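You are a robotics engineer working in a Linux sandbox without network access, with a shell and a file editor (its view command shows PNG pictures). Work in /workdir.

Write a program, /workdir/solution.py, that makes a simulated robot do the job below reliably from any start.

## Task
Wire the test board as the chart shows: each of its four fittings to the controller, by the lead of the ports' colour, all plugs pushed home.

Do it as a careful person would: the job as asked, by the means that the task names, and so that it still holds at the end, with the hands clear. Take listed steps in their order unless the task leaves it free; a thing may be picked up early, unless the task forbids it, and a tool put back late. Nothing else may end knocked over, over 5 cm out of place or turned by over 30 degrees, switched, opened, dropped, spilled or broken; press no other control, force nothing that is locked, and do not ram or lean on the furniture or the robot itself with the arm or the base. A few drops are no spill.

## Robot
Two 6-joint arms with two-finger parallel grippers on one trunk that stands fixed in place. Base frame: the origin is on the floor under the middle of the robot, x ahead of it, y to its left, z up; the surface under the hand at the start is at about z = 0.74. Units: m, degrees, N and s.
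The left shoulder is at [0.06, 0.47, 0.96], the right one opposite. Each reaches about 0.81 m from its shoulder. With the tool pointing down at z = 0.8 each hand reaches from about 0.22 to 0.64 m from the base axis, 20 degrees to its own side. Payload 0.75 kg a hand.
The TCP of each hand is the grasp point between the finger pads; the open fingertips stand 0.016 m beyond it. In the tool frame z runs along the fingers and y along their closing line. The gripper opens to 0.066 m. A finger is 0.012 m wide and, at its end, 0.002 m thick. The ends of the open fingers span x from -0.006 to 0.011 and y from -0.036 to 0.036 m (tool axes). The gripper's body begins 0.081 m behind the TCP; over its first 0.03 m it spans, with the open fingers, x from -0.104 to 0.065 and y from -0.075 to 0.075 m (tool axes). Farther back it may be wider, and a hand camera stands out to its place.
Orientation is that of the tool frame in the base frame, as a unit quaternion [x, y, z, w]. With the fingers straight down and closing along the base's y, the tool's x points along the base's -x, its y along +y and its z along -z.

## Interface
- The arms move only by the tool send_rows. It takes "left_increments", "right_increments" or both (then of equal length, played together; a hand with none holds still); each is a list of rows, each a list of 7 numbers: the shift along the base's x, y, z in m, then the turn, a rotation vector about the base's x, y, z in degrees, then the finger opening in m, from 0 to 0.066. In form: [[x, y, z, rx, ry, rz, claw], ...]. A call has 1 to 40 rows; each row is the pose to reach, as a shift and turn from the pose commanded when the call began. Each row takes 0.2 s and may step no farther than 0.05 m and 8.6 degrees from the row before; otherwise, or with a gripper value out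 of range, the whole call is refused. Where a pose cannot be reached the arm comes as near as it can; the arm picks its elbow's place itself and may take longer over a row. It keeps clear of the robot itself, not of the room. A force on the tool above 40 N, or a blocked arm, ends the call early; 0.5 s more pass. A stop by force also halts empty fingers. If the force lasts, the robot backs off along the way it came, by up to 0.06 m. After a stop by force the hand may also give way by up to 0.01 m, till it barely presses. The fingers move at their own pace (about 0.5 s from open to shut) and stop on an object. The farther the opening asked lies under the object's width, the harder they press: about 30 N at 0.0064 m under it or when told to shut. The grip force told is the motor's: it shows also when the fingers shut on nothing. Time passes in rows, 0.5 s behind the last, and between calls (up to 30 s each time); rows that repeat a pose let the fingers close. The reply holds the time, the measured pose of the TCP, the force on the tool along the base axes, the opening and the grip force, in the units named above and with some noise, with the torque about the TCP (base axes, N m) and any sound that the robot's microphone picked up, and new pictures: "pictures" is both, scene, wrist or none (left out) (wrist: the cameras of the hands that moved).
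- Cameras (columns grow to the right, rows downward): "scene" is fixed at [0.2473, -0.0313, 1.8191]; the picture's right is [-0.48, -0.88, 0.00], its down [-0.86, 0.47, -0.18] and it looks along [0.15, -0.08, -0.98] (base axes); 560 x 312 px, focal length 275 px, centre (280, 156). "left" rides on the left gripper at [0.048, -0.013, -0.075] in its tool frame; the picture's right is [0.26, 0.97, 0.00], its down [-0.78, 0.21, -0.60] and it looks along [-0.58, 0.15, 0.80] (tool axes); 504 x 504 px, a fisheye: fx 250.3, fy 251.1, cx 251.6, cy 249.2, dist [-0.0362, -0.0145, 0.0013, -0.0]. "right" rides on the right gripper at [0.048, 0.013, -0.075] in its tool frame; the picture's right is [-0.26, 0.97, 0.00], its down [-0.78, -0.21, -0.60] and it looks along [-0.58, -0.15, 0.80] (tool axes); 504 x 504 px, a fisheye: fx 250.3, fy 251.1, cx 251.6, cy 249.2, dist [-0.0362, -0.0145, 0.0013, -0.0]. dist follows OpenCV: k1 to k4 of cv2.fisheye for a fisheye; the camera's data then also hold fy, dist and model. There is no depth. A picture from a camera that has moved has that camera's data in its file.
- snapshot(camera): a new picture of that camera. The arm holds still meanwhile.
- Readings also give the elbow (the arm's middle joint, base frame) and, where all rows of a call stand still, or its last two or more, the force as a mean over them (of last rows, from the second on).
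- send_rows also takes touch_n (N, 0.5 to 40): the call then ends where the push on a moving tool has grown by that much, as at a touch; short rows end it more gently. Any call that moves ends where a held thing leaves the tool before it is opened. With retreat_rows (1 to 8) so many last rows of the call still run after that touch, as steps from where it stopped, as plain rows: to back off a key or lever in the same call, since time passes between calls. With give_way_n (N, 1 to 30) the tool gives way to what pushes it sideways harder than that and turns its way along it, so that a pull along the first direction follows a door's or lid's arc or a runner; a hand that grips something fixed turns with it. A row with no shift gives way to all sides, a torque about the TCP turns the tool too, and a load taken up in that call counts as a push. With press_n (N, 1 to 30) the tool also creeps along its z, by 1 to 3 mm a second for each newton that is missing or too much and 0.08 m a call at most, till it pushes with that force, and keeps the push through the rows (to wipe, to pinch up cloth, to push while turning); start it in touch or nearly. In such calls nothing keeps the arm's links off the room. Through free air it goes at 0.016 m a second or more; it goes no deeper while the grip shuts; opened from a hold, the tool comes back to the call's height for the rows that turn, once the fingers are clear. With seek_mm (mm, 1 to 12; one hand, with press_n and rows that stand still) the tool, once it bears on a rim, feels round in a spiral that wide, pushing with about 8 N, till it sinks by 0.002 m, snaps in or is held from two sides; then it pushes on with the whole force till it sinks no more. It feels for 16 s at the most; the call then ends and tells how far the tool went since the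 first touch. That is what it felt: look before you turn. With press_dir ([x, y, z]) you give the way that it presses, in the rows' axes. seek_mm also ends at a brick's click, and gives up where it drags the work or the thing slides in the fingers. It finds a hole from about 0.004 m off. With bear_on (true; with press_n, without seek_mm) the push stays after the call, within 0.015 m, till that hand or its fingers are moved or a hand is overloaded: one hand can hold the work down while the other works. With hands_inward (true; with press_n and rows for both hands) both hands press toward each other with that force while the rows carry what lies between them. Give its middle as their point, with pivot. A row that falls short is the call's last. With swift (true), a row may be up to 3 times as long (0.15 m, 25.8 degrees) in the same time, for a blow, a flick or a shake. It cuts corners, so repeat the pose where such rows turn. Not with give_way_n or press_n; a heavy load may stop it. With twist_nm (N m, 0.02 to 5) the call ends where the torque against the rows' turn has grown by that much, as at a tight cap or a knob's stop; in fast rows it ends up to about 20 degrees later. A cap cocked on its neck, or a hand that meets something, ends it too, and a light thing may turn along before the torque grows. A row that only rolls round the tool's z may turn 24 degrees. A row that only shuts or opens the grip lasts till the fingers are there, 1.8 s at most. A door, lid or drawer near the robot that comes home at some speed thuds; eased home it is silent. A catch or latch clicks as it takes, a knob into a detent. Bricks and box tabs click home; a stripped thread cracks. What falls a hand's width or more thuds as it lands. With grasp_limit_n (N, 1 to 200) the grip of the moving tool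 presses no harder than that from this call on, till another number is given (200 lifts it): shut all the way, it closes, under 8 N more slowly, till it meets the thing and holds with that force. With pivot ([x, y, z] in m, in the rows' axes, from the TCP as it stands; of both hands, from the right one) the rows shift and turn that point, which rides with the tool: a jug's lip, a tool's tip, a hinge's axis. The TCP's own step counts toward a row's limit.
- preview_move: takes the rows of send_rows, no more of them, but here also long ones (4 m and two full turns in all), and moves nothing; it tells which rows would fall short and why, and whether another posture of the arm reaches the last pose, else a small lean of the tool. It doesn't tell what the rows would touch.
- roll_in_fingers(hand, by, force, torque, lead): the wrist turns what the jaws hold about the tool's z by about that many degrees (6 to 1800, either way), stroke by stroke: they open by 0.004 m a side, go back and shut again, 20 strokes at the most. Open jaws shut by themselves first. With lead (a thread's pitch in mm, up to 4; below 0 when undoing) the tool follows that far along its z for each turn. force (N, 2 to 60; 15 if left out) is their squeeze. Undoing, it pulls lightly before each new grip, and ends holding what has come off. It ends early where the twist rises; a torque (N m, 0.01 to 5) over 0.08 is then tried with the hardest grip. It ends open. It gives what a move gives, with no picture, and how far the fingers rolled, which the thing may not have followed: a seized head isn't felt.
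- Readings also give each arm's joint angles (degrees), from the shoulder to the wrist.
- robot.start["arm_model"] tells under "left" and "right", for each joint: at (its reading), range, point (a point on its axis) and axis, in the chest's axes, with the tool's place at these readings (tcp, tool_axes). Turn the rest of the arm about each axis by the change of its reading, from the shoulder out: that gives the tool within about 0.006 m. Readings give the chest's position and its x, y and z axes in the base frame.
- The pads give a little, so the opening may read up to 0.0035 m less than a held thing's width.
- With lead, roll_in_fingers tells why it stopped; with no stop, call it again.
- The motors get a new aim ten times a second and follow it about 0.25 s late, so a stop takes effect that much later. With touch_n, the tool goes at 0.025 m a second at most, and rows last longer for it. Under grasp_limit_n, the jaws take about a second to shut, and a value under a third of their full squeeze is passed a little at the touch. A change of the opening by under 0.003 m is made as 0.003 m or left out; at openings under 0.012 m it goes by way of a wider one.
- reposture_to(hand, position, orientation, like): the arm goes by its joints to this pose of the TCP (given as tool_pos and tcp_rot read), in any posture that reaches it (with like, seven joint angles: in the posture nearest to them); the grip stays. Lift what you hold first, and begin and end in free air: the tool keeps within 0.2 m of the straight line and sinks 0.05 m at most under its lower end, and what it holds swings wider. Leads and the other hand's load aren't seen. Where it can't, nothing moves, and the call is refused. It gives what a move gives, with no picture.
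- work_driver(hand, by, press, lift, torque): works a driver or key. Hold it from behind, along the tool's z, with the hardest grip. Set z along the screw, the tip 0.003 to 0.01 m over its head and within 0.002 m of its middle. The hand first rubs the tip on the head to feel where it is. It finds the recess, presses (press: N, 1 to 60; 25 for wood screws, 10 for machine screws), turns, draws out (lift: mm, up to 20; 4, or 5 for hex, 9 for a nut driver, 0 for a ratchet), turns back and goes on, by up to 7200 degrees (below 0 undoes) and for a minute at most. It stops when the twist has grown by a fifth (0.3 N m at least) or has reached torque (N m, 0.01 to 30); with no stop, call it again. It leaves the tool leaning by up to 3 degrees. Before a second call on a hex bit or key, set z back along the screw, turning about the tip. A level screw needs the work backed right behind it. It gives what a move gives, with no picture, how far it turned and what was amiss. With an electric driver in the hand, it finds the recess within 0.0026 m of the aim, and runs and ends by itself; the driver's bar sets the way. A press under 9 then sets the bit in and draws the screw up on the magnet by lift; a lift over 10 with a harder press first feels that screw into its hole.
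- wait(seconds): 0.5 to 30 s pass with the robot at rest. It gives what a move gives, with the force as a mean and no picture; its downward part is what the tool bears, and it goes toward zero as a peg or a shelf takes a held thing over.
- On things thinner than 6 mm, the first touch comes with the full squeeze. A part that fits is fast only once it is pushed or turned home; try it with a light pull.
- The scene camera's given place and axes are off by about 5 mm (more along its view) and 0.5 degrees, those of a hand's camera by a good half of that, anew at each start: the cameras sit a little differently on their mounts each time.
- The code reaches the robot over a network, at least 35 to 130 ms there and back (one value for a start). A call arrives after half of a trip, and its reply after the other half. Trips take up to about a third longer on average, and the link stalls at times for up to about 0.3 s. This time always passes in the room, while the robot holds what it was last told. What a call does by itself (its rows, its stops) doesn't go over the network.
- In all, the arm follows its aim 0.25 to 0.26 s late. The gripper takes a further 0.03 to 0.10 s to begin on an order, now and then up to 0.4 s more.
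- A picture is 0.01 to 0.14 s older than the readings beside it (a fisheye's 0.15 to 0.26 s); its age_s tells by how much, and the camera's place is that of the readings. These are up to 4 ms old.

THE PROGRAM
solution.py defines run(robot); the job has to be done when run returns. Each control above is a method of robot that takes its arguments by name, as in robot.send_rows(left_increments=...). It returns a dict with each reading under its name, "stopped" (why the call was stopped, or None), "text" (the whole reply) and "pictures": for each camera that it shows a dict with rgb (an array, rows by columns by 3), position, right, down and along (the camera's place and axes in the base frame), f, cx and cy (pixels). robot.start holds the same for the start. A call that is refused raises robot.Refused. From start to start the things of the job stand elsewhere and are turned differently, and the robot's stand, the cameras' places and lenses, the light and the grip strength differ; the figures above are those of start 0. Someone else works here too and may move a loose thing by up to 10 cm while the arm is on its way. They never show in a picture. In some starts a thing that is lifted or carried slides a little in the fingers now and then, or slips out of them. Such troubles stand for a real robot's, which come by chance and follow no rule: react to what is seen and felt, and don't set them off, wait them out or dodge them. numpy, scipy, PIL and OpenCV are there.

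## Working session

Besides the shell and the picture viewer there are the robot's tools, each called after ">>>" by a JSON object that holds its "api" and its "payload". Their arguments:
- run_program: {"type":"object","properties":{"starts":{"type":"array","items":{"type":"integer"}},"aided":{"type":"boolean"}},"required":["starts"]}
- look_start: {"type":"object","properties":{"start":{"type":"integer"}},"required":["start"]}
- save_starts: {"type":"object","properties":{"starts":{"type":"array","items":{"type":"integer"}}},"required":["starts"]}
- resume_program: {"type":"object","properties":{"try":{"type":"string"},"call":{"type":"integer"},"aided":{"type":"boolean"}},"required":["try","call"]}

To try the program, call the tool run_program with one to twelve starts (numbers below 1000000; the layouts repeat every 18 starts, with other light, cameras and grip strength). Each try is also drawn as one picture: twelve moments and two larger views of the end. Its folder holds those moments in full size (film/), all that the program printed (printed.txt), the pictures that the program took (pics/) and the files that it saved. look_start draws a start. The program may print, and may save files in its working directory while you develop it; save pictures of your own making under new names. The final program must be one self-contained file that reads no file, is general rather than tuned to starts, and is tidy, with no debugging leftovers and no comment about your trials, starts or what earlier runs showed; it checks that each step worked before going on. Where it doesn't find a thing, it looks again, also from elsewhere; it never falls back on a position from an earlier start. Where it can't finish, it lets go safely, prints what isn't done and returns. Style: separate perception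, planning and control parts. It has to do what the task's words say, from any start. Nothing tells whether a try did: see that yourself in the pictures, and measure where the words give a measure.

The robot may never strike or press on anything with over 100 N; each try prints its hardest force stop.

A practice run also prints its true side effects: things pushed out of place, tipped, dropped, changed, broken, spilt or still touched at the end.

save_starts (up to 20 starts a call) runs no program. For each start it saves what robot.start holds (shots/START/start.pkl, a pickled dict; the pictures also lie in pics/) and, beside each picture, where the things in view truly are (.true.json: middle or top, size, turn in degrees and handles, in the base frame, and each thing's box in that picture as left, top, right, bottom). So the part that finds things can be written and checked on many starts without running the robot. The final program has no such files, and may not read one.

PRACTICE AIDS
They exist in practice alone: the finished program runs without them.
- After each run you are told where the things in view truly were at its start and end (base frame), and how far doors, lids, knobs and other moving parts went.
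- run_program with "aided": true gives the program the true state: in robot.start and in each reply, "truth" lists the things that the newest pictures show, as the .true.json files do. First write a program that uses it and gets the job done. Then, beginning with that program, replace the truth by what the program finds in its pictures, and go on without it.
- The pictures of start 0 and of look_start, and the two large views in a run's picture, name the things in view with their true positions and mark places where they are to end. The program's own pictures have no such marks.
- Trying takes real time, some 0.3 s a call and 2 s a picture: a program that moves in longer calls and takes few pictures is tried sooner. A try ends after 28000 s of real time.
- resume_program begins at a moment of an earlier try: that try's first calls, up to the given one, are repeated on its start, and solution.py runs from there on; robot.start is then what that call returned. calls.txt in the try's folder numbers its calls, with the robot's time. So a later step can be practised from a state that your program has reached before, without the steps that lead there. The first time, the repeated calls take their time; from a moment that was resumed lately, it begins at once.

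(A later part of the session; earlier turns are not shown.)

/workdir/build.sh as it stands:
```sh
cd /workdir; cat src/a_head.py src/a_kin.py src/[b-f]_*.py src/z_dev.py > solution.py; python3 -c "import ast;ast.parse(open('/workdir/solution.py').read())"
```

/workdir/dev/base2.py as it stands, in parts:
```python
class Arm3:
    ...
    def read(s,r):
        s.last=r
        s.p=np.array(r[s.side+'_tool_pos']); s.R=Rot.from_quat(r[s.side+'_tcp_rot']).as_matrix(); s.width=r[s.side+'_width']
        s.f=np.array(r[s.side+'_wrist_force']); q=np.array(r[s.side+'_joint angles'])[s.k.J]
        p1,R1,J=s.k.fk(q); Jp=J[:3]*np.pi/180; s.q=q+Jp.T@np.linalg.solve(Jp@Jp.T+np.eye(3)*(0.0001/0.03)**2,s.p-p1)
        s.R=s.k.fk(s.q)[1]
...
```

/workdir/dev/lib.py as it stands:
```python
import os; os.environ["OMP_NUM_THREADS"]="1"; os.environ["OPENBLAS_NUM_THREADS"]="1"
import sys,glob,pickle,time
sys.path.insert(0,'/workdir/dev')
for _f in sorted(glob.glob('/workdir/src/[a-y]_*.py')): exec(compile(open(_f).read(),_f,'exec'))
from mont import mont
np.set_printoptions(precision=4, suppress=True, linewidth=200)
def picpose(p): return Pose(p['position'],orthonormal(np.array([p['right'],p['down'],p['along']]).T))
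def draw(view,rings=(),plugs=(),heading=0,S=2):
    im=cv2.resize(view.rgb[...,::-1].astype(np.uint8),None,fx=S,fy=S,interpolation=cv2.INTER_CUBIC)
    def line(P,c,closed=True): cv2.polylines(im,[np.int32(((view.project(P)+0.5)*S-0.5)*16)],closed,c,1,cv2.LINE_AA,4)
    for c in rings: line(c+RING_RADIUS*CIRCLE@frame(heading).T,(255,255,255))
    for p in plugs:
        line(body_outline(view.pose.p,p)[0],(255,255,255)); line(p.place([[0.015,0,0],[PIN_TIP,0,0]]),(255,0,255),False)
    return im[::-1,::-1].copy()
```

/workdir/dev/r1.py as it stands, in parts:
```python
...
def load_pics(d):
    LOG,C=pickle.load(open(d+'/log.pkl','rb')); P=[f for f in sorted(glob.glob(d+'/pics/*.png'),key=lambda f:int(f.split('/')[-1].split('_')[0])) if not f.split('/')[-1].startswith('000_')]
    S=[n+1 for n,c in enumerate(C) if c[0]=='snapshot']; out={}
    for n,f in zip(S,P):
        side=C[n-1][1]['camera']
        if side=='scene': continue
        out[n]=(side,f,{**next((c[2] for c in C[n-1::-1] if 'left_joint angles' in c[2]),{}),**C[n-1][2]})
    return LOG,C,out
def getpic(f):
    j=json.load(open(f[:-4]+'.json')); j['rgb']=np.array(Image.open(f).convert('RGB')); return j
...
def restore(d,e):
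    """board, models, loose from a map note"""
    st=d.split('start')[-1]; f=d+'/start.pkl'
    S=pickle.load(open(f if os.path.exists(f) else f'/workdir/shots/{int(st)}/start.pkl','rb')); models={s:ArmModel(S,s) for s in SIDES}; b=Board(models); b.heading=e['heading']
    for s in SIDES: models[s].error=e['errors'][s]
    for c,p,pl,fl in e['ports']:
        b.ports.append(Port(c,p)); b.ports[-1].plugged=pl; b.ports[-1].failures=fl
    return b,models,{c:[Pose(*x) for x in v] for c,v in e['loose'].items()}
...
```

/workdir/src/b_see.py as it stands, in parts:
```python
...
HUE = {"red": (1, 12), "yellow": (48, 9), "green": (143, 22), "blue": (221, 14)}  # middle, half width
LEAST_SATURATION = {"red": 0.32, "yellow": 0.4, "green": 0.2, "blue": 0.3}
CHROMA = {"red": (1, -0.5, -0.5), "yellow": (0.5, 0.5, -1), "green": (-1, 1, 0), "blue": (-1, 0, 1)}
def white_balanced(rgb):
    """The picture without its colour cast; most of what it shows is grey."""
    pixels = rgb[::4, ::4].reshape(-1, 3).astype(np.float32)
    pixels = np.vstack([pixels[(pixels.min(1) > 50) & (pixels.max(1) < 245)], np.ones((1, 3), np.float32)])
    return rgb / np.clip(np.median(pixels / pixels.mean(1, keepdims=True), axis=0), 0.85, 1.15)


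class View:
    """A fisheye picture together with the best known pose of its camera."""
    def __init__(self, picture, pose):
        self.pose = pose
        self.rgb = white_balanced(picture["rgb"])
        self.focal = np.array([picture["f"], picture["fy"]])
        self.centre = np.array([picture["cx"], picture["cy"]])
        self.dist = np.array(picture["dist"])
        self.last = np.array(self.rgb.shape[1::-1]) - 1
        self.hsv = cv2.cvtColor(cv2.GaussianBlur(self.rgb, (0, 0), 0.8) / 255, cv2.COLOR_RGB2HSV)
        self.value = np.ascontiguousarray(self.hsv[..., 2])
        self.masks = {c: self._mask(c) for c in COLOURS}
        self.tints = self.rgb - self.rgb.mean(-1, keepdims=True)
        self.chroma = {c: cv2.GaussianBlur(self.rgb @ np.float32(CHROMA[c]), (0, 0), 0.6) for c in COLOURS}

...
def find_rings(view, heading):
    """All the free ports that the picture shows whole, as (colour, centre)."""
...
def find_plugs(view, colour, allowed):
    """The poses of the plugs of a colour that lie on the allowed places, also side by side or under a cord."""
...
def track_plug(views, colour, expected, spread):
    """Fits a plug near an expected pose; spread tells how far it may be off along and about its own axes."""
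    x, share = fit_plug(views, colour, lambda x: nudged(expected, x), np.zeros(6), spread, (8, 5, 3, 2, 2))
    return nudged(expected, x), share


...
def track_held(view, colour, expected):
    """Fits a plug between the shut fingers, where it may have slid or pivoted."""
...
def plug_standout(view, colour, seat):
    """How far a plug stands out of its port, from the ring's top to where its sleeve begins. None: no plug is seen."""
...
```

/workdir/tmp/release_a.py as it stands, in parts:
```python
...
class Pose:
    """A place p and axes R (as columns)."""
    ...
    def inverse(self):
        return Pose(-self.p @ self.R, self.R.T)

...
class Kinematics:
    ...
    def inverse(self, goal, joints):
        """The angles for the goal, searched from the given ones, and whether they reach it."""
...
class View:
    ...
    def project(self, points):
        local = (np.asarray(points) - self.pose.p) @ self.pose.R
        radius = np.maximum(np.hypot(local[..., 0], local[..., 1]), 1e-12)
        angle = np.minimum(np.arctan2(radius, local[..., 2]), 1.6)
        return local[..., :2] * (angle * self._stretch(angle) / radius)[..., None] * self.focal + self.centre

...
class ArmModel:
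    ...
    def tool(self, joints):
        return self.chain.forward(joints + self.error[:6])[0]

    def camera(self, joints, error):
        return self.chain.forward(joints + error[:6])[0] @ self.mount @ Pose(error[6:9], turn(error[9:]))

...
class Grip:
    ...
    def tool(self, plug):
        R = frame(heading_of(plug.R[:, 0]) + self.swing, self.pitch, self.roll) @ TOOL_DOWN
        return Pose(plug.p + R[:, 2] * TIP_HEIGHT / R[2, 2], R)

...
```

View /workdir/tmp/a.png

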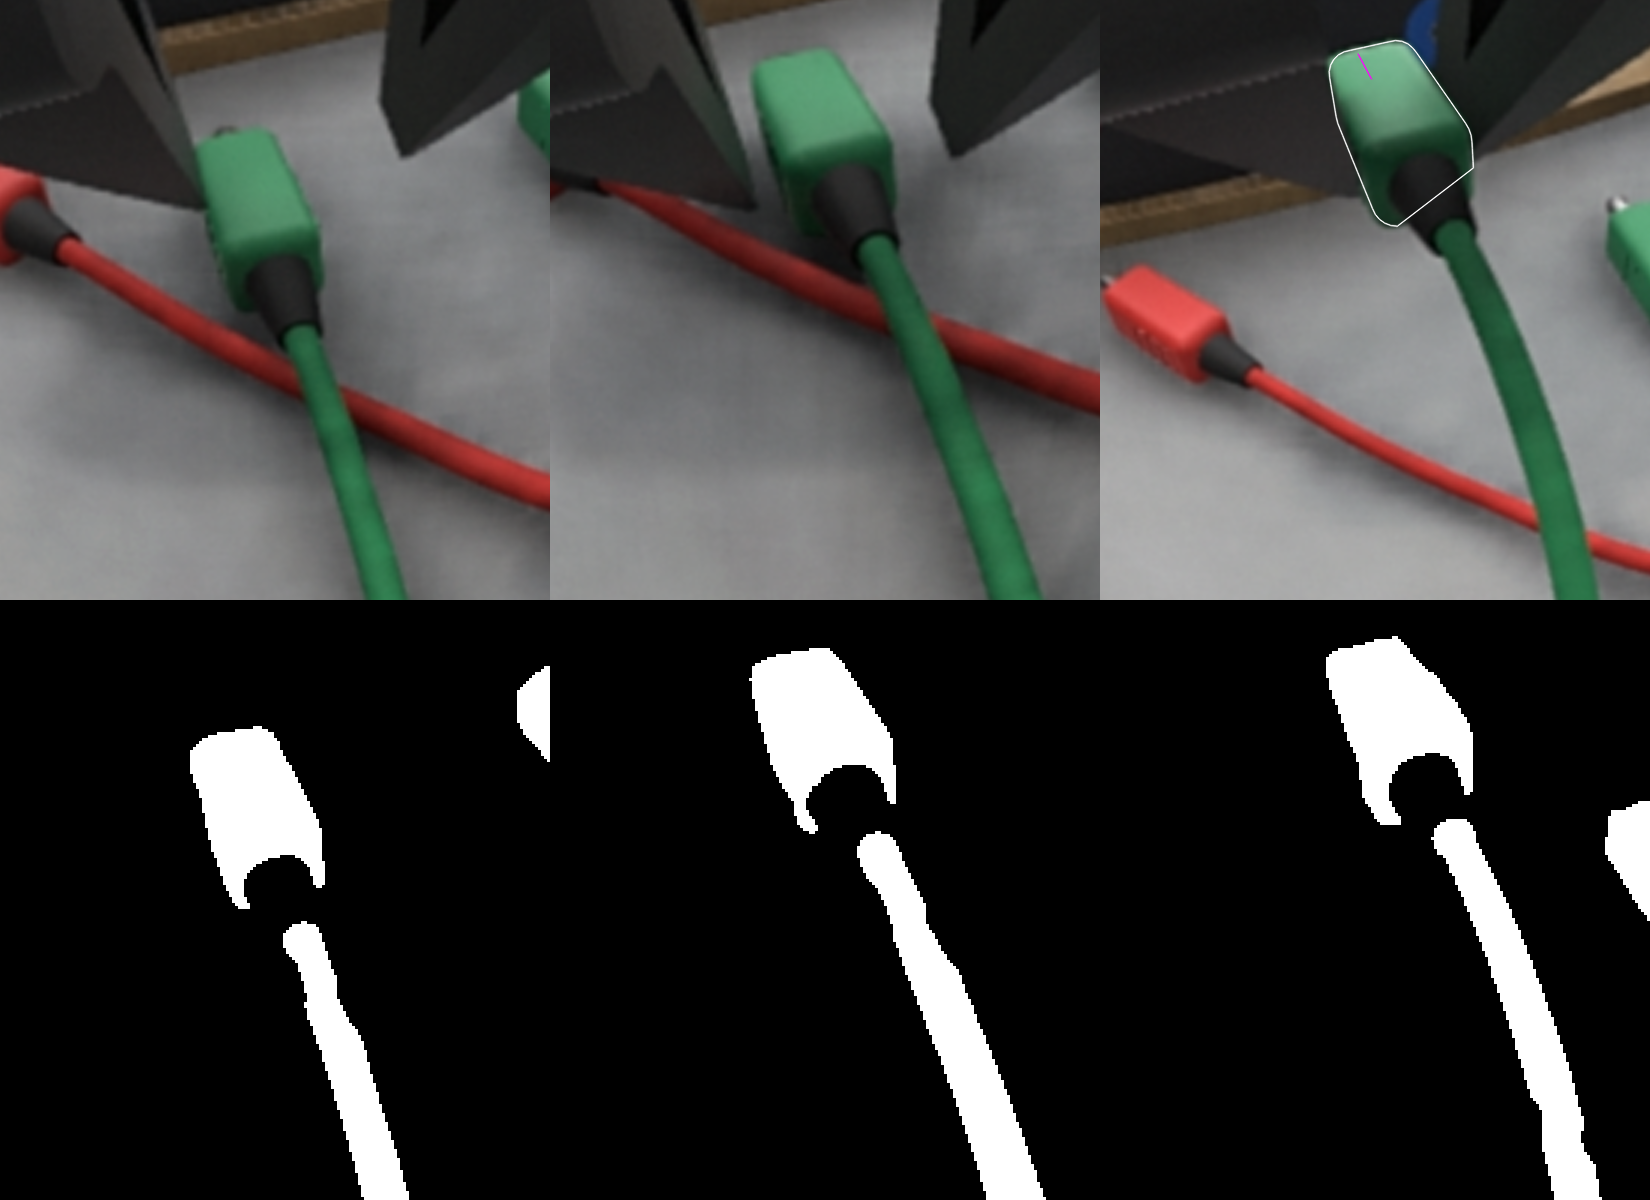

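```bash
cd /workdir; python3 - <<'E'
p='/workdir/src/b_see.py'; s=open(p).read()
def rep(a,b):
    global s
    assert s.count(a)==1,(s.count(a),a)
    s=s.replace(a,b)
rep('''LEAST_SATURATION =''','''GLARE_HUE = {"yellow": (57, 10), "blue": (200, 21)}  # the same where the picture is overexposed
LEAST_SATURATION =''')
rep('''0.85, 1.15)''','''0.8, 1.2)''')
rep('''        self.value = np.ascontiguousarray(self.hsv[..., 2])
''','''        glare = ndimage.maximum_filter(picture["rgb"].max(-1), 3) > 245
        for colour, (middle, width) in GLARE_HUE.items():
            self.hsv[glare & (np.abs(self.hsv[..., 0] - middle) < width), 0] = HUE[colour][0]
        self.value = np.ascontiguousarray(self.hsv[..., 2])
''')
open(p,'w').write(s)
E
cat > dev/h4.py <<'E'
from r1 import *
import collections
R=collections.defaultdict(list)
for d in sys.argv[1:]:
    d='runs/'+d; LOG,C,P=load_pics(d); models=None
    base=np.median(getpic(d+'/pics/000_right.png')['rgb'][130:230,170:330]),np.median(getpic(d+'/pics/000_left.png')['rgb'][130:230,170:330])
    for e in LOG:
        if e['tag']=='map': b,models,_=restore(d,e)
        if e['tag'] not in('pick','inhand','check','PLAN') : continue
        n=e['n'] if e['tag']!='PLAN' else min(k for k in P if k>e['n'])
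        side,f,r=P[n]; m=models[side]; cam=m.camera(np.array(r[side+'_joint angles'])[m.chain.used],m.error); pic=getpic(f); ref=None
        for level in (0,70,200,260,300):
            q=dict(pic)
            if level: q['rgb']=np.uint8(np.clip(pic['rgb']*(level/base[side=='left']),0,255))
            v=View(q,cam)
            if e['tag']=='pick': p,s=track_plug([v],e['colour'],Pose(*e['prior']),[0.003,0.003,0.003,1,1,5]); out=p.p
            elif e['tag']=='inhand': p,s=track_held(v,e['colour'],Pose(*e['prior'])); out=p.p
            elif e['tag']=='check':
                x=plug_standout(v,e['a'][0],Pose(*e['prior'])); s=float(x is not None); out=np.array([x or 0,0,0])
            else:
                F=find_plugs(v,e['a'][0],functools.partial(b.open_table,v.pose.p,e['a'][0])); F=[p for p in F if np.linalg.norm(p.p-e['a'][1])<0.02]; s=float(len(F)>0); out=F[0].p if F else e['a'][1]
                R['rings',level].append((len(find_rings(v,b.heading)),0,'-'))
            if not level: ref=out
            R[e['tag'],level].append((s,np.linalg.norm(out-ref)*1000,e.get('colour') or e['a'][0]))
for k in sorted(R):
    a=np.array([x[:2] for x in R[k]]); print(k,len(a),'share mean %.2f min %.2f'%(a[:,0].mean(),a[:,0].min()),'dev med %.1f max %.1f'%(np.median(a[:,1]),a[:,1].max()),''.join(x[2][0] for x in R[k] if x[0]<0.55 and k[0]!='rings'))
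E
python3 dev/h4.py 025_start36 025_start41 025_start47
```

```text
('PLAN', 0) 28 share mean 1.00 min 1.00 dev med 0.0 max 0.0 
('PLAN', 70) 28 share mean 1.00 min 1.00 dev med 0.0 max 0.0 
('PLAN', 200) 28 share mean 1.00 min 1.00 dev med 0.0 max 0.2 
('PLAN', 260) 28 share mean 1.00 min 1.00 dev med 0.1 max 0.5 
('PLAN', 300) 28 share mean 1.00 min 1.00 dev med 0.2 max 1.1 
('check', 0) 48 share mean 1.00 min 1.00 dev med 0.0 max 0.0 
('check', 70) 48 share mean 1.00 min 1.00 dev med 0.0 max 0.1 
('check', 200) 48 share mean 1.00 min 1.00 dev med 0.0 max 0.1 
('check', 260) 48 share mean 1.00 min 1.00 dev med 0.0 max 0.3 
('check', 300) 48 share mean 0.96 min 0.00 dev med 0.1 max 1.7 bb
('inhand', 0) 52 share mean 0.86 min 0.69 dev med 0.0 max 0.0 
('inhand', 70) 52 share mean 0.86 min 0.69 dev med 0.1 max 0.4 
('inhand', 200) 52 share mean 0.85 min 0.67 dev med 0.1 max 0.7 
('inhand', 260) 52 share mean 0.80 min 0.62 dev med 0.5 max 1.9 
('inhand', 300) 52 share mean 0.76 min 0.54 dev med 0.8 max 2.6 gb
('pick', 0) 56 share mean 0.99 min 0.88 dev med 0.0 max 0.0 
('pick', 70) 56 share mean 0.99 min 0.89 dev med 0.0 max 0.3 
('pick', 200) 56 share mean 0.99 min 0.89 dev med 0.0 max 0.2 
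('pick', 260) 56 share mean 0.99 min 0.91 dev med 0.4 max 1.4 
('pick', 300) 56 share mean 0.98 min 0.89 dev med 0.9 max 2.6 
('rings', 0) 28 share mean 1.25 min 0.00 dev med 0.0 max 0.0 
('rings', 70) 28 share mean 1.25 min 0.00 dev med 0.0 max 0.0 
('rings', 200) 28 share mean 1.25 min 0.00 dev med 0.0 max 0.0 
('rings', 260) 28 share mean 1.32 min 0.00 dev med 0.0 max 0.0 
('rings', 300) 28 share mean 1.29 min 0.00 dev med 0.0 max 0.0 
```

```bash
cd /workdir; sh build.sh
```

```text
(no output)
```

>>> {"api": "run_program", "payload": {"starts": [100,105,219,226,257], "aided": true}}

```text
start 100: the program ran to its end; ended at 1881 s after 1098 calls; force stops 0; side effects: none; picture: runs/037_start100/film.png
truly, at the start (base frame, m): red lead middle [0.342, -0.026, 0.745]; red plug middle [0.419, 0.069, 0.747], turned -53.0 degrees; red plug middle [0.449, 0.016, 0.747], turned -52.0 degrees; yellow lead middle [0.283, 0.259, 0.743]; yellow plug middle [0.399, 0.284, 0.747], turned -93.0 degrees; yellow plug middle [0.397, 0.224, 0.747], turned -93.0 degrees; blue lead middle [0.325, -0.139, 0.743]; blue plug middle [0.414, -0.217, 0.747], turned -118.0 degrees; blue plug middle [0.442, -0.164, 0.747], turned -118.0 degrees; green lead middle [0.311, -0.048, 0.744]; green plug middle [0.424, -0.086, 0.747], turned -96.0 degrees; green plug middle [0.427, -0.028, 0.747], turned -92.0 degrees
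truly, at the end (base frame, m): red lead middle [0.432, 0.126, 0.781]; red plug middle [0.469, -0.006, 0.754], turned -95.0 degrees; yellow lead middle [0.368, 0.144, 0.759]; yellow plug middle [0.479, 0.085, 0.778], turned -91.0 degrees; blue lead middle [0.369, -0.12, 0.763]; blue plug middle [0.479, -0.18, 0.779], turned -90.0 degrees; blue plug middle [0.479, -0.065, 0.779], turned -90.0 degrees; green lead middle [0.436, -0.114, 0.782]; green plug middle [0.478, -0.285, 0.78], turned -102.0 degrees; green plug middle [0.479, -0.015, 0.778], turned -89.0 degrees; brown box lid flap middle [0.375, 0.583, 0.741], turned to 0.0 degrees (shut 90.0, open 0.0); brown box right lid wing middle [0.264, 0.681, 0.741], turned to 0.0 degrees (shut 90.0, open 0.0); brown box lid middle [0.375, 0.685, 0.741], turned to 0.0 degrees (shut 90.0, open 0.0); brown box left lid wing middle [0.486, 0.681, 0.741], turned to 0.0 degrees (shut 90.0, open 0.0); brown box right back ear middle [0.254, 0.791, 0.741], turned to 0.0 degrees (shut 90.0, open 0.0)
truly, parts that move: brown box lid flap turns from 90 (shut) to 0 (open) degrees: 0 at the start, 0 to 0 on the way, 0 at the end; brown box lid turns from 90 (shut) to 0 (open) degrees: 0 at the start, 0 to 0 on the way, 0 at the end; brown box right lid wing turns from 90 (shut) to 0 (open) degrees: 0 at the start, 0 to 0 on the way, 0 at the end; brown box left lid wing turns from 90 (shut) to 0 (open) degrees: 0 at the start, 0 to 0 on the way, 0 at the end; brown box right back ear turns from 90 (shut) to 0 (open) degrees: 0 at the start, 0 to 0 on the way, 0 at the end
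Not done: the red lead is plugged in at 1 of its 2 ends.
The last setback: another cord is caught on the red plug.

start 105: the program ran to its end; ended at 795 s after 499 calls; force stops 0; side effects: none; picture: runs/037_start105/film.png
truly, at the start (base frame, m): red lead middle [0.372, 0.054, 0.743]; red plug middle [0.456, 0.138, 0.747], turned -65.0 degrees; red plug middle [0.485, 0.084, 0.747], turned -55.0 degrees; yellow lead middle [0.261, 0.185, 0.743]; yellow plug middle [0.356, 0.256, 0.747], turned -68.0 degrees; yellow plug middle [0.379, 0.201, 0.747], turned -68.0 degrees; blue lead middle [0.347, -0.057, 0.744]; blue plug middle [0.424, -0.149, 0.747], turned -123.0 degrees; blue plug middle [0.458, -0.098, 0.747], turned -125.0 degrees; green lead middle [0.294, 0.032, 0.745]; green plug middle [0.409, -0.02, 0.747], turned -99.0 degrees; green plug middle [0.404, 0.06, 0.747], turned -102.0 degrees
truly, at the end (base frame, m): red lead middle [0.442, 0.224, 0.764]; red plug middle [0.529, 0.36, 0.779], turned -90.0 degrees; red plug middle [0.529, 0.085, 0.778], turned -91.0 degrees; yellow lead middle [0.418, 0.197, 0.758]; yellow plug middle [0.529, 0.25, 0.779], turned -90.0 degrees; yellow plug middle [0.529, 0.135, 0.778], turned -91.0 degrees; blue lead middle [0.418, -0.074, 0.759]; blue plug middle [0.529, -0.13, 0.779], turned -90.0 degrees; blue plug middle [0.529, -0.015, 0.779], turned -89.0 degrees; green lead middle [0.464, -0.102, 0.772]; green plug middle [0.529, 0.035, 0.778], turned -89.0 degrees; green plug middle [0.529, -0.24, 0.779], turned -91.0 degrees; brown box lid flap middle [0.425, 0.633, 0.741], turned to 0.0 degrees (shut 90.0, open 0.0); brown box right lid wing middle [0.314, 0.731, 0.741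], turned to 0.0 degrees (shut 90.0, open 0.0); brown box lid middle [0.425, 0.734, 0.741], turned to 0.0 degrees (shut 90.0, open 0.0)
truly, parts that move: brown box lid flap turns from 90 (shut) to 0 (open) degrees: 0 at the start, 0 to 0 on the way, 0 at the end; brown box right lid wing turns from 90 (shut) to 0 (open) degrees: 0 at the start, 0 to 0 on the way, 0 at the end; brown box lid turns from 90 (shut) to 0 (open) degrees: 0 at the start, 0 to 0 on the way, 0 at the end; brown box left lid wing turns from 90 (shut) to 0 (open) degrees: 0 at the start, 0 to 0 on the way, 0 at the end

start 219: the program ran to its end; ended at 921 s after 612 calls; force stops 0; side effects: none; picture: runs/037_start219/film.png
truly, at the start (base frame, m): red lead middle [0.324, 0.167, 0.743]; red plug middle [0.442, 0.167, 0.747], turned -105.0 degrees; red plug middle [0.427, 0.109, 0.747], turned -105.0 degrees; yellow lead middle [0.323, 0.35, 0.743]; yellow plug middle [0.442, 0.358, 0.747], turned -101.0 degrees; yellow plug middle [0.43, 0.299, 0.747], turned -101.0 degrees; blue lead middle [0.302, -0.155, 0.743]; blue plug middle [0.41, -0.205, 0.747], turned -100.0 degrees; blue plug middle [0.421, -0.146, 0.747], turned -100.0 degrees; green lead middle [0.34, -0.064, 0.743]; green plug middle [0.457, -0.048, 0.747], turned -68.0 degrees; green plug middle [0.434, 0.007, 0.747], turned -68.0 degrees; wiring chart middle [0.769, 0.168, 0.873], turned -98.0 degrees
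truly, at the end (base frame, m): red lead middle [0.391, 0.275, 0.77]; red plug middle [0.479, 0.41, 0.779], turned -89.0 degrees; red plug middle [0.479, 0.135, 0.778], turned -34.0 degrees; yellow lead middle [0.368, 0.247, 0.76]; yellow plug middle [0.479, 0.3, 0.779], turned -90.0 degrees; yellow plug middle [0.479, 0.185, 0.779], turned -90.0 degrees; blue lead middle [0.368, -0.023, 0.759]; blue plug middle [0.479, -0.08, 0.778], turned -90.0 degrees; blue plug middle [0.479, 0.035, 0.778], turned -90.0 degrees; green lead middle [0.392, -0.051, 0.763]; green plug middle [0.479, -0.19, 0.778], turned -90.0 degrees; green plug middle [0.479, 0.085, 0.779], turned -90.0 degrees; brown box lid flap middle [0.375, 0.683, 0.741], turned to 0.0 degrees (shut 90.0, open 0.0); brown box right lid wing middle [0.264, 0.781, 0.741], turned to 0.0 degrees (shut 90.0, open 0.0); brown box lid middle [0.375, 0.784, 0.741], turned to 0.0 degrees (shut 90.0, open 0.0)
truly, parts that move: brown box lid flap turns from 90 (shut) to 0 (open) degrees: 0 at the start, 0 to 0 on the way, 0 at the end; brown box right lid wing turns from 90 (shut) to 0 (open) degrees: 0 at the start, 0 to 0 on the way, 0 at the end; brown box lid turns from 90 (shut) to 0 (open) degrees: 0 at the start, 0 to 0 on the way, 0 at the end; brown box left lid wing turns from 90 (shut) to 0 (open) degrees: 0 at the start, 0 to 0 on the way, 0 at the end

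start 226: the program ran to its end; ended at 814 s after 538 calls; force stops 0; side effects: none; picture: runs/037_start226/film.png
truly, at the start (base frame, m): red lead middle [0.342, -0.026, 0.745]; red plug middle [0.42, 0.069, 0.747], turned -53.0 degrees; red plug middle [0.449, 0.016, 0.747], turned -52.0 degrees; yellow lead middle [0.283, 0.259, 0.743]; yellow plug middle [0.399, 0.284, 0.747], turned -93.0 degrees; yellow plug middle [0.397, 0.224, 0.747], turned -93.0 degrees; blue lead middle [0.325, -0.139, 0.743]; blue plug middle [0.414, -0.217, 0.747], turned -118.0 degrees; blue plug middle [0.442, -0.164, 0.747], turned -118.0 degrees; green lead middle [0.311, -0.049, 0.744]; green plug middle [0.424, -0.086, 0.747], turned -96.0 degrees; green plug middle [0.427, -0.028, 0.747], turned -92.0 degrees
truly, at the end (base frame, m): red lead middle [0.409, 0.172, 0.78]; red plug middle [0.479, 0.31, 0.779], turned 90.0 degrees; red plug middle [0.479, 0.036, 0.779], turned 88.0 degrees; yellow lead middle [0.368, 0.143, 0.759]; yellow plug middle [0.479, 0.2, 0.779], turned -90.0 degrees; yellow plug middle [0.479, 0.085, 0.779], turned -90.0 degrees; blue lead middle [0.403, -0.066, 0.76]; blue plug middle [0.479, -0.179, 0.779], turned -93.0 degrees; blue plug middle [0.479, -0.065, 0.778], turned -90.0 degrees; green lead middle [0.393, -0.152, 0.76]; green plug middle [0.479, -0.29, 0.778], turned -91.0 degrees; green plug middle [0.479, -0.015, 0.779], turned -89.0 degrees; brown box lid flap middle [0.375, 0.583, 0.741], turned to 0.0 degrees (shut 90.0, open 0.0); brown box lid middle [0.375, 0.684, 0.741], turned to 0.0 degrees (shut 90.0, open 0.0); brown box left lid wing middle [0.486, 0.681, 0.741], turned to 0.0 degrees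 (shut 90.0, open 0.0)
truly, parts that move: brown box lid flap turns from 90 (shut) to 0 (open) degrees: 0 at the start, 0 to 0 on the way, 0 at the end; brown box lid turns from 90 (shut) to 0 (open) degrees: 0 at the start, 0 to 0 on the way, 0 at the end; brown box right lid wing turns from 90 (shut) to 0 (open) degrees: 0 at the start, 0 to 0 on the way, 0 at the end; brown box left lid wing turns from 90 (shut) to 0 (open) degrees: 0 at the start, 0 to 0 on the way, 0 at the end; brown box back wall turns from 90 (shut) to 0 (open) degrees: -0 at the start, -0 to -0 on the way, -0 at the end

start 257: the program ran to its end; ended at 531 s after 362 calls; force stops 0; side effects: none; picture: runs/037_start257/film.png
truly, at the start (base frame, m): red lead middle [0.321, -0.08, 0.743]; red plug middle [0.433, -0.04, 0.747], turned -85.0 degrees; red plug middle [0.438, -0.1, 0.747], turned -85.0 degrees; yellow lead middle [0.337, 0.141, 0.743]; yellow plug middle [0.452, 0.111, 0.747], turned -119.0 degrees; yellow plug middle [0.423, 0.059, 0.747], turned -119.0 degrees; blue lead middle [0.331, -0.313, 0.743]; blue plug middle [0.439, -0.364, 0.747], turned -101.0 degrees; blue plug middle [0.45, -0.305, 0.747], turned -101.0 degrees; green lead middle [0.322, -0.229, 0.743]; green plug middle [0.44, -0.237, 0.747], turned -79.0 degrees; green plug middle [0.429, -0.178, 0.747], turned -79.0 degrees; wiring chart middle [0.729, -0.142, 0.873], turned -92.0 degrees
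truly, at the end (base frame, m): red lead middle [0.391, 0.073, 0.765]; red plug middle [0.479, 0.21, 0.778], turned -90.0 degrees; red plug middle [0.479, -0.065, 0.779], turned -90.0 degrees; yellow lead middle [0.368, 0.043, 0.757]; yellow plug middle [0.479, 0.1, 0.778], turned -91.0 degrees; yellow plug middle [0.479, -0.015, 0.778], turned -90.0 degrees; blue lead middle [0.368, -0.224, 0.759]; blue plug middle [0.479, -0.28, 0.778], turned -90.0 degrees; blue plug middle [0.479, -0.165, 0.779], turned -90.0 degrees; green lead middle [0.393, -0.252, 0.764]; green plug middle [0.479, -0.39, 0.778], turned -89.0 degrees; green plug middle [0.479, -0.115, 0.779], turned -90.0 degrees; brown box lid flap middle [0.375, 0.483, 0.741], turned to 0.0 degrees (shut 90.0, open 0.0); brown box right lid wing middle [0.264, 0.581, 0.741], turned to 0.0 degrees (shut 90.0, open 0.0); brown box lid middle [0.375, 0.584, 0.741], turned to 0.0 degrees (shut 90.0, open 0.0); brown box left lid wing middle [0.486, 0.581, 0.741], turned to 0.0 degrees (shut 90.0, open 0.0)
truly, parts that move: brown box lid flap turns from 90 (shut) to 0 (open) degrees: 0 at the start, 0 to 0 on the way, 0 at the end; brown box lid turns from 90 (shut) to 0 (open) degrees: 0 at the start, 0 to 0 on the way, 0 at the end; brown box right lid wing turns from 90 (shut) to 0 (open) degrees: 0 at the start, 0 to 0 on the way, 0 at the end; brown box left lid wing turns from 90 (shut) to 0 (open) degrees: 0 at the start, 0 to 0 on the way, 0 at the end
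```

```bash
cd /workdir; python3 dev/s.py 037 100 | cut -c1-230 | head -16 | sed -E 's/KNOT@[0-9]+/K/g'; grep -E "^[0-9]+ (held|inhand)" runs/037_start100/notes.txt | head -12 | cut -c1-150;  python3 dev/s.py 037 219 226 105 | cut -c1-200 | sed -E 's/KNOT@[0-9]+/K/g'
```

```text
037_start100 1097 K(rg 4 -2 -2 16) K(rb 0 0 0 0) K(gb 0 0 0 0) 
  28 g429,-38,-2>-24 r30 c6~ SETBACK@43(green plug does not sit in fingers) h K(rg 4 -2 -2 16) 
  49 g411,-42,-7>-21 r30 c6~ DRAW@52(green 4.4 1.0 0.058 10) CORDW@58(0.002) LAY@59([0.387, -0.02, 0.747] -0.606) h? h NOTRACE@71(('red', 'green')) 
  71 y401,219,-3>79 l15 c1 +12 y:0.5 NOTRACE@108(('red', 'green')) 
  108 y408,276,41>197 l25 c0 +15 y:-0.4 K(rg 4 -2 -2 16) 
  146 g381,-35,-7>-19 r20 c8~ DRAW@150(green 3.3 0.7 0.048 10) CORDW@157(0.002) LAY@158([0.356, -0.019, 0.747] -0.196) h NOTRACE@168(('red', 'green')) 
  168 g362,-34,-7>-18 l30 c3~ DRAW@172(green 8.9 1.0 0.058 10) CORDW@179(0.002) LAY@180([0.412, 0.144, 0.747] -0.112) h K(rg 4 -2 -2 4) 
  190 r404,8,-32>33 r20 c6~ LAY@202([0.357, -0.129, 0.747] -0.039) h? h K(rg 3 -1 -2 0) 
  214 b444,-167,-27>-66 r25 c0 +18 b:-3.2 K(rg 3 -1 -2 0) 
  251 b419,-219,-28>-180 r25 c0 +21 b:-3.2 K(rg 3 -1 -2 0) 
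  290 g382,101,36>-16 l30 c1 +15 g:-0.5 K(rg 2 -1 -1 0) 
  328 r344,-124,-52>34 r20 c5~ LAY@342([0.413, -0.141, 0.747] 0.094) h K(rg 2 -1 -1 0) 
  352 g413,-72,24>-290 r25 c0 SETBACK@366(green plug does not sit in fingers) h K(rg 2 -1 -1 0) 
  372 g408,-74,10>-290 r25 c0 TRACKED@375(green 0.91 0.092) PROPPED@377(green 0.8 [0.406, -0.073, 0.75]) SETBACK@386(green plug does not sit in fingers) h K(rg 2 -1 -1 0) 
  392 r408,-141,-23>35 r30 c2 +15 r:-3.1 NOTRACE@433(('red', 'green')) 
  433 r457,76,0>310 l25 c0 DRAW@437(red 19.0 1.0 0.058 10) CORDW@443(0.002) LAY@444([0.413, 0.148, 0.747] 0.145) h NOTRACE@454(('red', 'green')) 
38 held [ 1.3 -1.  17.3] [-2.4  2.3 -1. ] 0.0129 
40 inhand 0.0 [-0. -0. -0.] [ 0.  0. -0.] true [0.415, -0.033, 0.803] yaw -1.0 tilt 90 est-true [ 3.2 -1.7  2.3]
81 held [0.4 1.9 9.4] [2.3 2.4 0.2] 0.0129 
83 inhand 0.9091 [0.8 1.  0.2] [ 0.   0.  -0.1] true [0.386, 0.223, 0.813] yaw -2.0 tilt 90 est-true [ 3.7 -4.2  1.7]
88 inhand 0.8657 [-0.4 -0.   0.5] [ 0. -0. -0.] true [0.44, 0.082, 0.779] yaw -1.0 tilt 92 est-true [ 1.7 -4.4  1.3]
119 held [-0.3  1.8 12.4] [0.6 0.8 0.7] 0.0129 
121 inhand 0.9851 [0.3 1.3 0.6] [ 0.   0.  -0.1] true [0.393, 0.279, 0.815] yaw 40.0 tilt 90 est-true [ 0.7 -2.9  0.4]
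125 inhand 0.8939 [-0.4  0.   0.5] [ 0. -0.  0.] true [0.439, 0.199, 0.779] yaw 0.0 tilt 91 est-true [ 1.1 -2.9  1.2]
200 held [-1.6 -0.8 13.6] [-8.5  2.1 -0.2] 0.0129 
202 inhand 0.7761 [ 5.5 -3.  -3.5] [-0.  -8.5  0. ] true [0.391, 0.01, 0.807] yaw -31.0 tilt 91 est-true [ 5.9 -5.7 -2.5]
223 held [-1.1 -1.3 11.9] [-1.7  1.9 -0.1] 0.0133 
225 inhand 0.7077 [ 3.  -1.6 -1.9] [-0.  -6.5 -0. ] true [0.42, -0.162, 0.816] yaw -27.0 tilt 91 est-true [ 6.  -3.3 -2. ]
037_start105 498 K(rg 1 0 1 0) K(rb 0 0 0 0) K(gb 2 -1 -1 0) 
  29 r454,142,27>368 l30 c6~ LAY@41([0.478, 0.205, 0.747] 0.611) h K(rg 1 0 1 0) K(gb 2 -1 -1 0) 
  53 b435,-78,-35>-8 r30 c2 TRACKED@57(blue 1.0 0.348) X[-0.3  1.4 -1.5]@84 24 +18 b:-2.1 K(rg 1 0 1 0) K(gb 1 -1 0 0) 
  113 b425,-144,-44>-122 r25 c0 +12 b:-1.2 K(rg 1 0 1 0) K(gb 2 -1 -1 4) 
  152 g407,90,-4>43 r40 c16~ TRACKED@156(green 0.552 5.694) MOVED@156(green) h? SSS K(rg 1 0 1 0) K(gb 2 -1 -1 4) 
  170 g405,96,-2>44 r40 c16~ TRACKED@174(green 0.657 0.037) MOVED@174(green) h? SSS K(rg 1 0 1 0) K(gb 1 -1 0 0) 
  188 y374,206,23>144 l25 c0 +12 y:0.8 h K(rg 1 0 1 0) K(gb 3 -1 0 0) 
  227 y356,273,66>261 l25 c0 +12 y:-0.2 K(rg 1 0 1 0) K(gb 1 -1 0 0) 
  266 g392,97,8>44 l30 c2~ DRAW@269(green 4.8 3.6 0.07 10) CORDW@275(0.003) LAY@276([0.432, 0.042, 0.747] 0.982) h K(rg 1 0 1 0) K(gb 2 -1 -1 4) 
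  288 g428,63,10>44 r40 c11~ TRACKED@292(green 0.971 0.129) LAY@301([0.479, -0.07, 0.747] 0.936) h? h NOTRACE@313(('red', 'green')) NOTRACE@315(('green', 'blue')) 
  315 r514,79,20>94 l30 c1 TRACKED@319(red 0.0 0.0) MOVED@319(red) NOTRACE@322(('red', 'green')) NOTRACE@325(('green', 'blue')) 
  325 r504,47,-3>94 l30 c0 +15 r:0.6 NOTRACE@364(('red', 'green')) NOTRACE@367(('green', 'blue')) 
  367 g476,-65,1>-231 r25 c0 +12 g:-1.0 h K(rg 0 0 0 0) K(gb 1 -1 0 0) 
  407 r436,197,41>370 l25 c1 +12 r:0.1 NOTRACE@444(('red', 'green')) K(gb 1 -1 0 0) 
  447 g445,-61,69>44 r35 c7 +15 g:0.6 g:0.5 b:-1.3 b:-0.8 g:-0.9 r:-0.4 y:-0.4 y:0.2 r:0.1 END@498(8 ) ## 
037_start219 611 K(gb 0 0 0 0) 
  24 g447,5,21>81 r30 c2~ LAY@35([0.421, -0.018, 0.747] -0.672) h 
  43 b418,-206,-12>-84 r20 c2~ LAY@56([0.418, -0.245, 0.747] -0.714) h 
  64 g425,-19,5>81 l30 c4~ LAY@77([0.367, 0.083, 0.747] -0.774) h? h? h 
  89 b431,-150,-1>30 r30 c2 +12 b:-0.1 
  124 r456,162,-15>405 l25 c2 +12 r:0.5 h 
  160 g463,-48,-5>-196 r30 c1~ LAY@174([0.418, -0.032, 0.747] -1.028) h 
  182 b404,-213,-62>-87 r25 c0 +12 b:0.0 
  215 g374,96,43>78 l25 c0 +15 g:-0.4 
  249 r414,182,-55>128 l20 c3~ LAY@260([0.422, 0.23, 0.747] -1.082) h 
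  268 y445,293,-12>178 l20 c2 +12 y:0.1 
  301 y482,364,19>293 l25 c1 +12 y:0.1 
  335 r474,175,-11>128 l25 c0 DRAW@338(red 10.2 6.5 0.07 20) CORDW@344(0.003) HEARD@345(pop) LAY@345([0.443, 0.229, 0.747] -1.09) r:0.6 y:0.0 y:BARE g:-0.7 b:0.4 b:0.2 
  364 y481,241,-36>178 l20 c2 TRACKED@368(yellow 1.0 23.638) PROPPED@372(yellow 1.0 [0.473, 0.233, 0.756]) +15 y:-1.8 
  401 r440,233,-6>128 l25 c1 TRACKED@404(red 0.0 0.0) MOVED@404(red) h? S 
  409 g434,-48,-26>-197 r25 c1 +15 g:0.1 
  447 r426,191,-20>128 l20 c2 TRACKED@451(red 0.912 0.4) DRAW@451(red 4.1 inf None None) SETBACK@462(red plug does not sit in fingers a) h 
  466 r415,195,-15>128 l20 c1 DRAW@469(red 9.6 3.0 0.098 0) CORDW@476(0.002) LAY@477([0.422, 0.23, 0.747] -1.067) h 
  485 r343,277,121>128 l25 c0 SETBACK@500(red plug does not sit in fingers a) h? h? h? S 
  510 r343,273,114>128 l25 c0 DRAW@513(red 4.0 3.6 0.04 10) SETBACK@519(fingers shut to 0.0000 m, which is) h 
  523 r348,271,101>128 l25 c0 +15 r:0.1 r:0.4 y:-0.1 y:0.1 AGAIN@576(yellow 0.002 21 ) y:-0.8 r:0.0 g:-0.2 b:0.0 b:-0.1 g:0.1 b:0.0 b:-0.5 g:0.2 r:0.2 y:-0.2 y:-0.7 r:-0.1 g:-0.8 END@611(8 ) ## 
037_start226 537 K(rg 4 -2 -2 16) K(rb 0 0 0 0) K(gb 0 0 0 0) 
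  28 g432,-31,-1>-17 r30 c6~ LAY@39([0.388, -0.004, 0.747] -0.197) h? h? h K(rg 3 -2 -1 16) 
  53 r455,14,38>35 r30 c7~ LAY@64([0.39, -0.14, 0.747] 0.056) h K(rg 2 -1 -1 0) 
  74 y403,226,-4>85 l15 c1 +12 y:-1.0 K(rg 2 -1 -1 0) 
  111 y407,278,42>202 l25 c0 +15 y:-1.3 K(rg 2 -1 -1 0) 
  149 g424,-88,-13>-290 r25 c0 TRACKED@152(green 0.985 10.515) +15 g:-0.1 h K(rg 1 1 0 0) 
  188 g365,-41,58>-15 r20 c3~ DRAW@191(green 5.2 7.7 0.046 10) SETBACK@200(fingers shut to 0.0204 m, which is) h K(rg 1 1 0 0) 
  206 b445,-161,-33>-64 r25 c0 +15 b:0.0 NOTRACE@244(('red', 'green')) 
  244 b420,-218,-25>-179 r25 c0 +12 b:-0.2 NOTRACE@282(('red', 'green')) 
  282 r416,-73,0>36 r30 c2 DRAW@285(red 4.0 6.8 0.04 10) +15 r:-0.4 NOTRACE@317(('red', 'green')) 
  317 r448,61,47>311 l20 c2 TRACKED@321(red 0.882 0.061) DRAW@321(red 7.8 3.9 0.04 20) CORDW@328(0.002) LAY@329([0.413, 0.148, 0.747] 0.29) HEARD@331(pop) y:-1.1 y:-1.3 r:BARE b:1.3 b:-0.9 g:-0.2 h NO
  352 r384,74,-85>35 l25 c0 +15 r:-2.4 NOTRACE@391(('red', 'green')) 
  391 r413,146,54>310 l25 c0 +15 r:-1.1 NOTRACE@430(('red', 'green')) 
  430 g359,-68,73>-15 r20 c1 DRAW@434(green 6.5 0.5 0.04 10) CORDW@439(0.002) LAY@440([0.416, -0.116, 0.747] 0.212) h K(rg 0 0 0 0) 
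  450 g402,-83,55>-15 r20 c2 +15 g:-1.1 g:-1.0 b:1.8 AGAIN@500(blue 0.002 21 ) b:-0.3 b:-0.8 g:-0.2 r:-1.7 y:-1.3 y:-1.2 r:-1.5 r:-1.4 y:-1.1 y:-1.2 r:-1.3 g:-1.0 b:-0.3 b:-0.7 g:-0.3 END@537(8 ) ## 
```

```bash
cd /workdir; cat > dev/h5.py <<'E'
from r1 import *
ims=[]
for arg in sys.argv[1:]:
    run,ns=arg.split(':'); d='runs/%s_start%s'%tuple(run.split('_')); LOG,C,P=load_pics(d)
    for e in LOG:
        if e['tag']=='map': b,models,_=restore(d,e)
        if e['tag'] in('inhand','pick') and str(e['n']) in ns.split(','):
            v=View(getpic(P[e['n']][1]),Pose(*e['cam'])); prior=Pose(*e['prior']); plug=Pose(*e['plug']); tool=Pose(*e['tool'])
            print(e['n'],e['tag'],round(e['a'][0],2),'prior in tool',(tool.inverse()@prior).p*1000,'fit',(tool.inverse()@plug).p*1000,'err',models[e['side']].error*np.r_[[1]*6,[1000]*3,[1]*3])
            im=draw(v,plugs=[prior,plug],S=3); c=np.int32(3*(503-v.project(prior.p))); ims.append(im[c[1]-170:c[1]+230,c[0]-200:c[0]+200])
while len(ims)%4: ims.append(ims[0]*0)
cv2.imwrite('tmp/a.png',np.vstack([np.hstack(ims[i:i+4]) for i in range(0,len(ims),4)]))
E
python3 dev/h5.py 037_100:34,37,40,202,225,363,382 037_219:459,497
```

```text
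34 pick 1.0 prior in tool [12.5899 -0.7076 34.741 ] fit [11.6622  0.6636 32.3591] err [ 0.9467 -0.3723 -0.1592 -1.6735 -0.7191 -2.7138 -1.6026  1.0735 -2.0404 -0.0409 -0.0465 -0.042 ]
37 pick 1.0 prior in tool [ 1.678  -0.8414 16.5948] fit [ 1.3314 -1.0038 17.3451] err [ 0.9467 -0.3723 -0.1592 -1.6735 -0.7191 -2.7138 -1.6026  1.0735 -2.0404 -0.0409 -0.0465 -0.042 ]
40 inhand 0.0 prior in tool [ 1.3314 -0.     17.3451] fit [ 1.3314 -0.     17.3451] err [ 0.9467 -0.3723 -0.1592 -1.6735 -0.7191 -2.7138 -1.6026  1.0735 -2.0404 -0.0409 -0.0465 -0.042 ]
202 inhand 0.78 prior in tool [-1.55   -0.     13.6082] fit [-5.3774 -2.9989 18.9311] err [ 0.8921  0.3345 -0.2849 -2.0968 -1.4109 -2.8556  2.8496  3.7337 -5.0362 -0.2246  0.1079  0.0236]
225 inhand 0.71 prior in tool [-1.1162 -0.     11.908 ] fit [-2.9621 -1.5794 14.9467] err [ 0.8412  0.5091 -0.4604 -2.186  -1.3772 -2.9017  3.5561  3.8654 -5.3161 -0.1954  0.1353  0.0359]
363 inhand 0.48 prior in tool [-0.8298 -0.     11.7678] fit [-6.8119 -2.829  26.0695] err [ 0.9018  0.5256 -0.4449 -2.1542 -1.3879 -2.9208  3.806   4.0506 -5.2711 -0.2383  0.1481  0.0426]
459 inhand 0.44 prior in tool [ 2.479   0.     11.7651] fit [-1.0623  2.1297 18.6419] err [ 0.795  -0.3556  0.0402  0.6362 -4.1467 -2.1475  2.7823 -3.2851 -5.8316 -0.067   0.0412  0.0212]
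497 inhand 0.4 prior in tool [-0.2034 -0.     14.1088] fit [ 5.0589  1.7002 20.9879] err [ 0.795  -0.3556  0.0402  0.6362 -4.1467 -2.1475  2.7823 -3.2851 -5.8316 -0.067   0.0412  0.0212]
```

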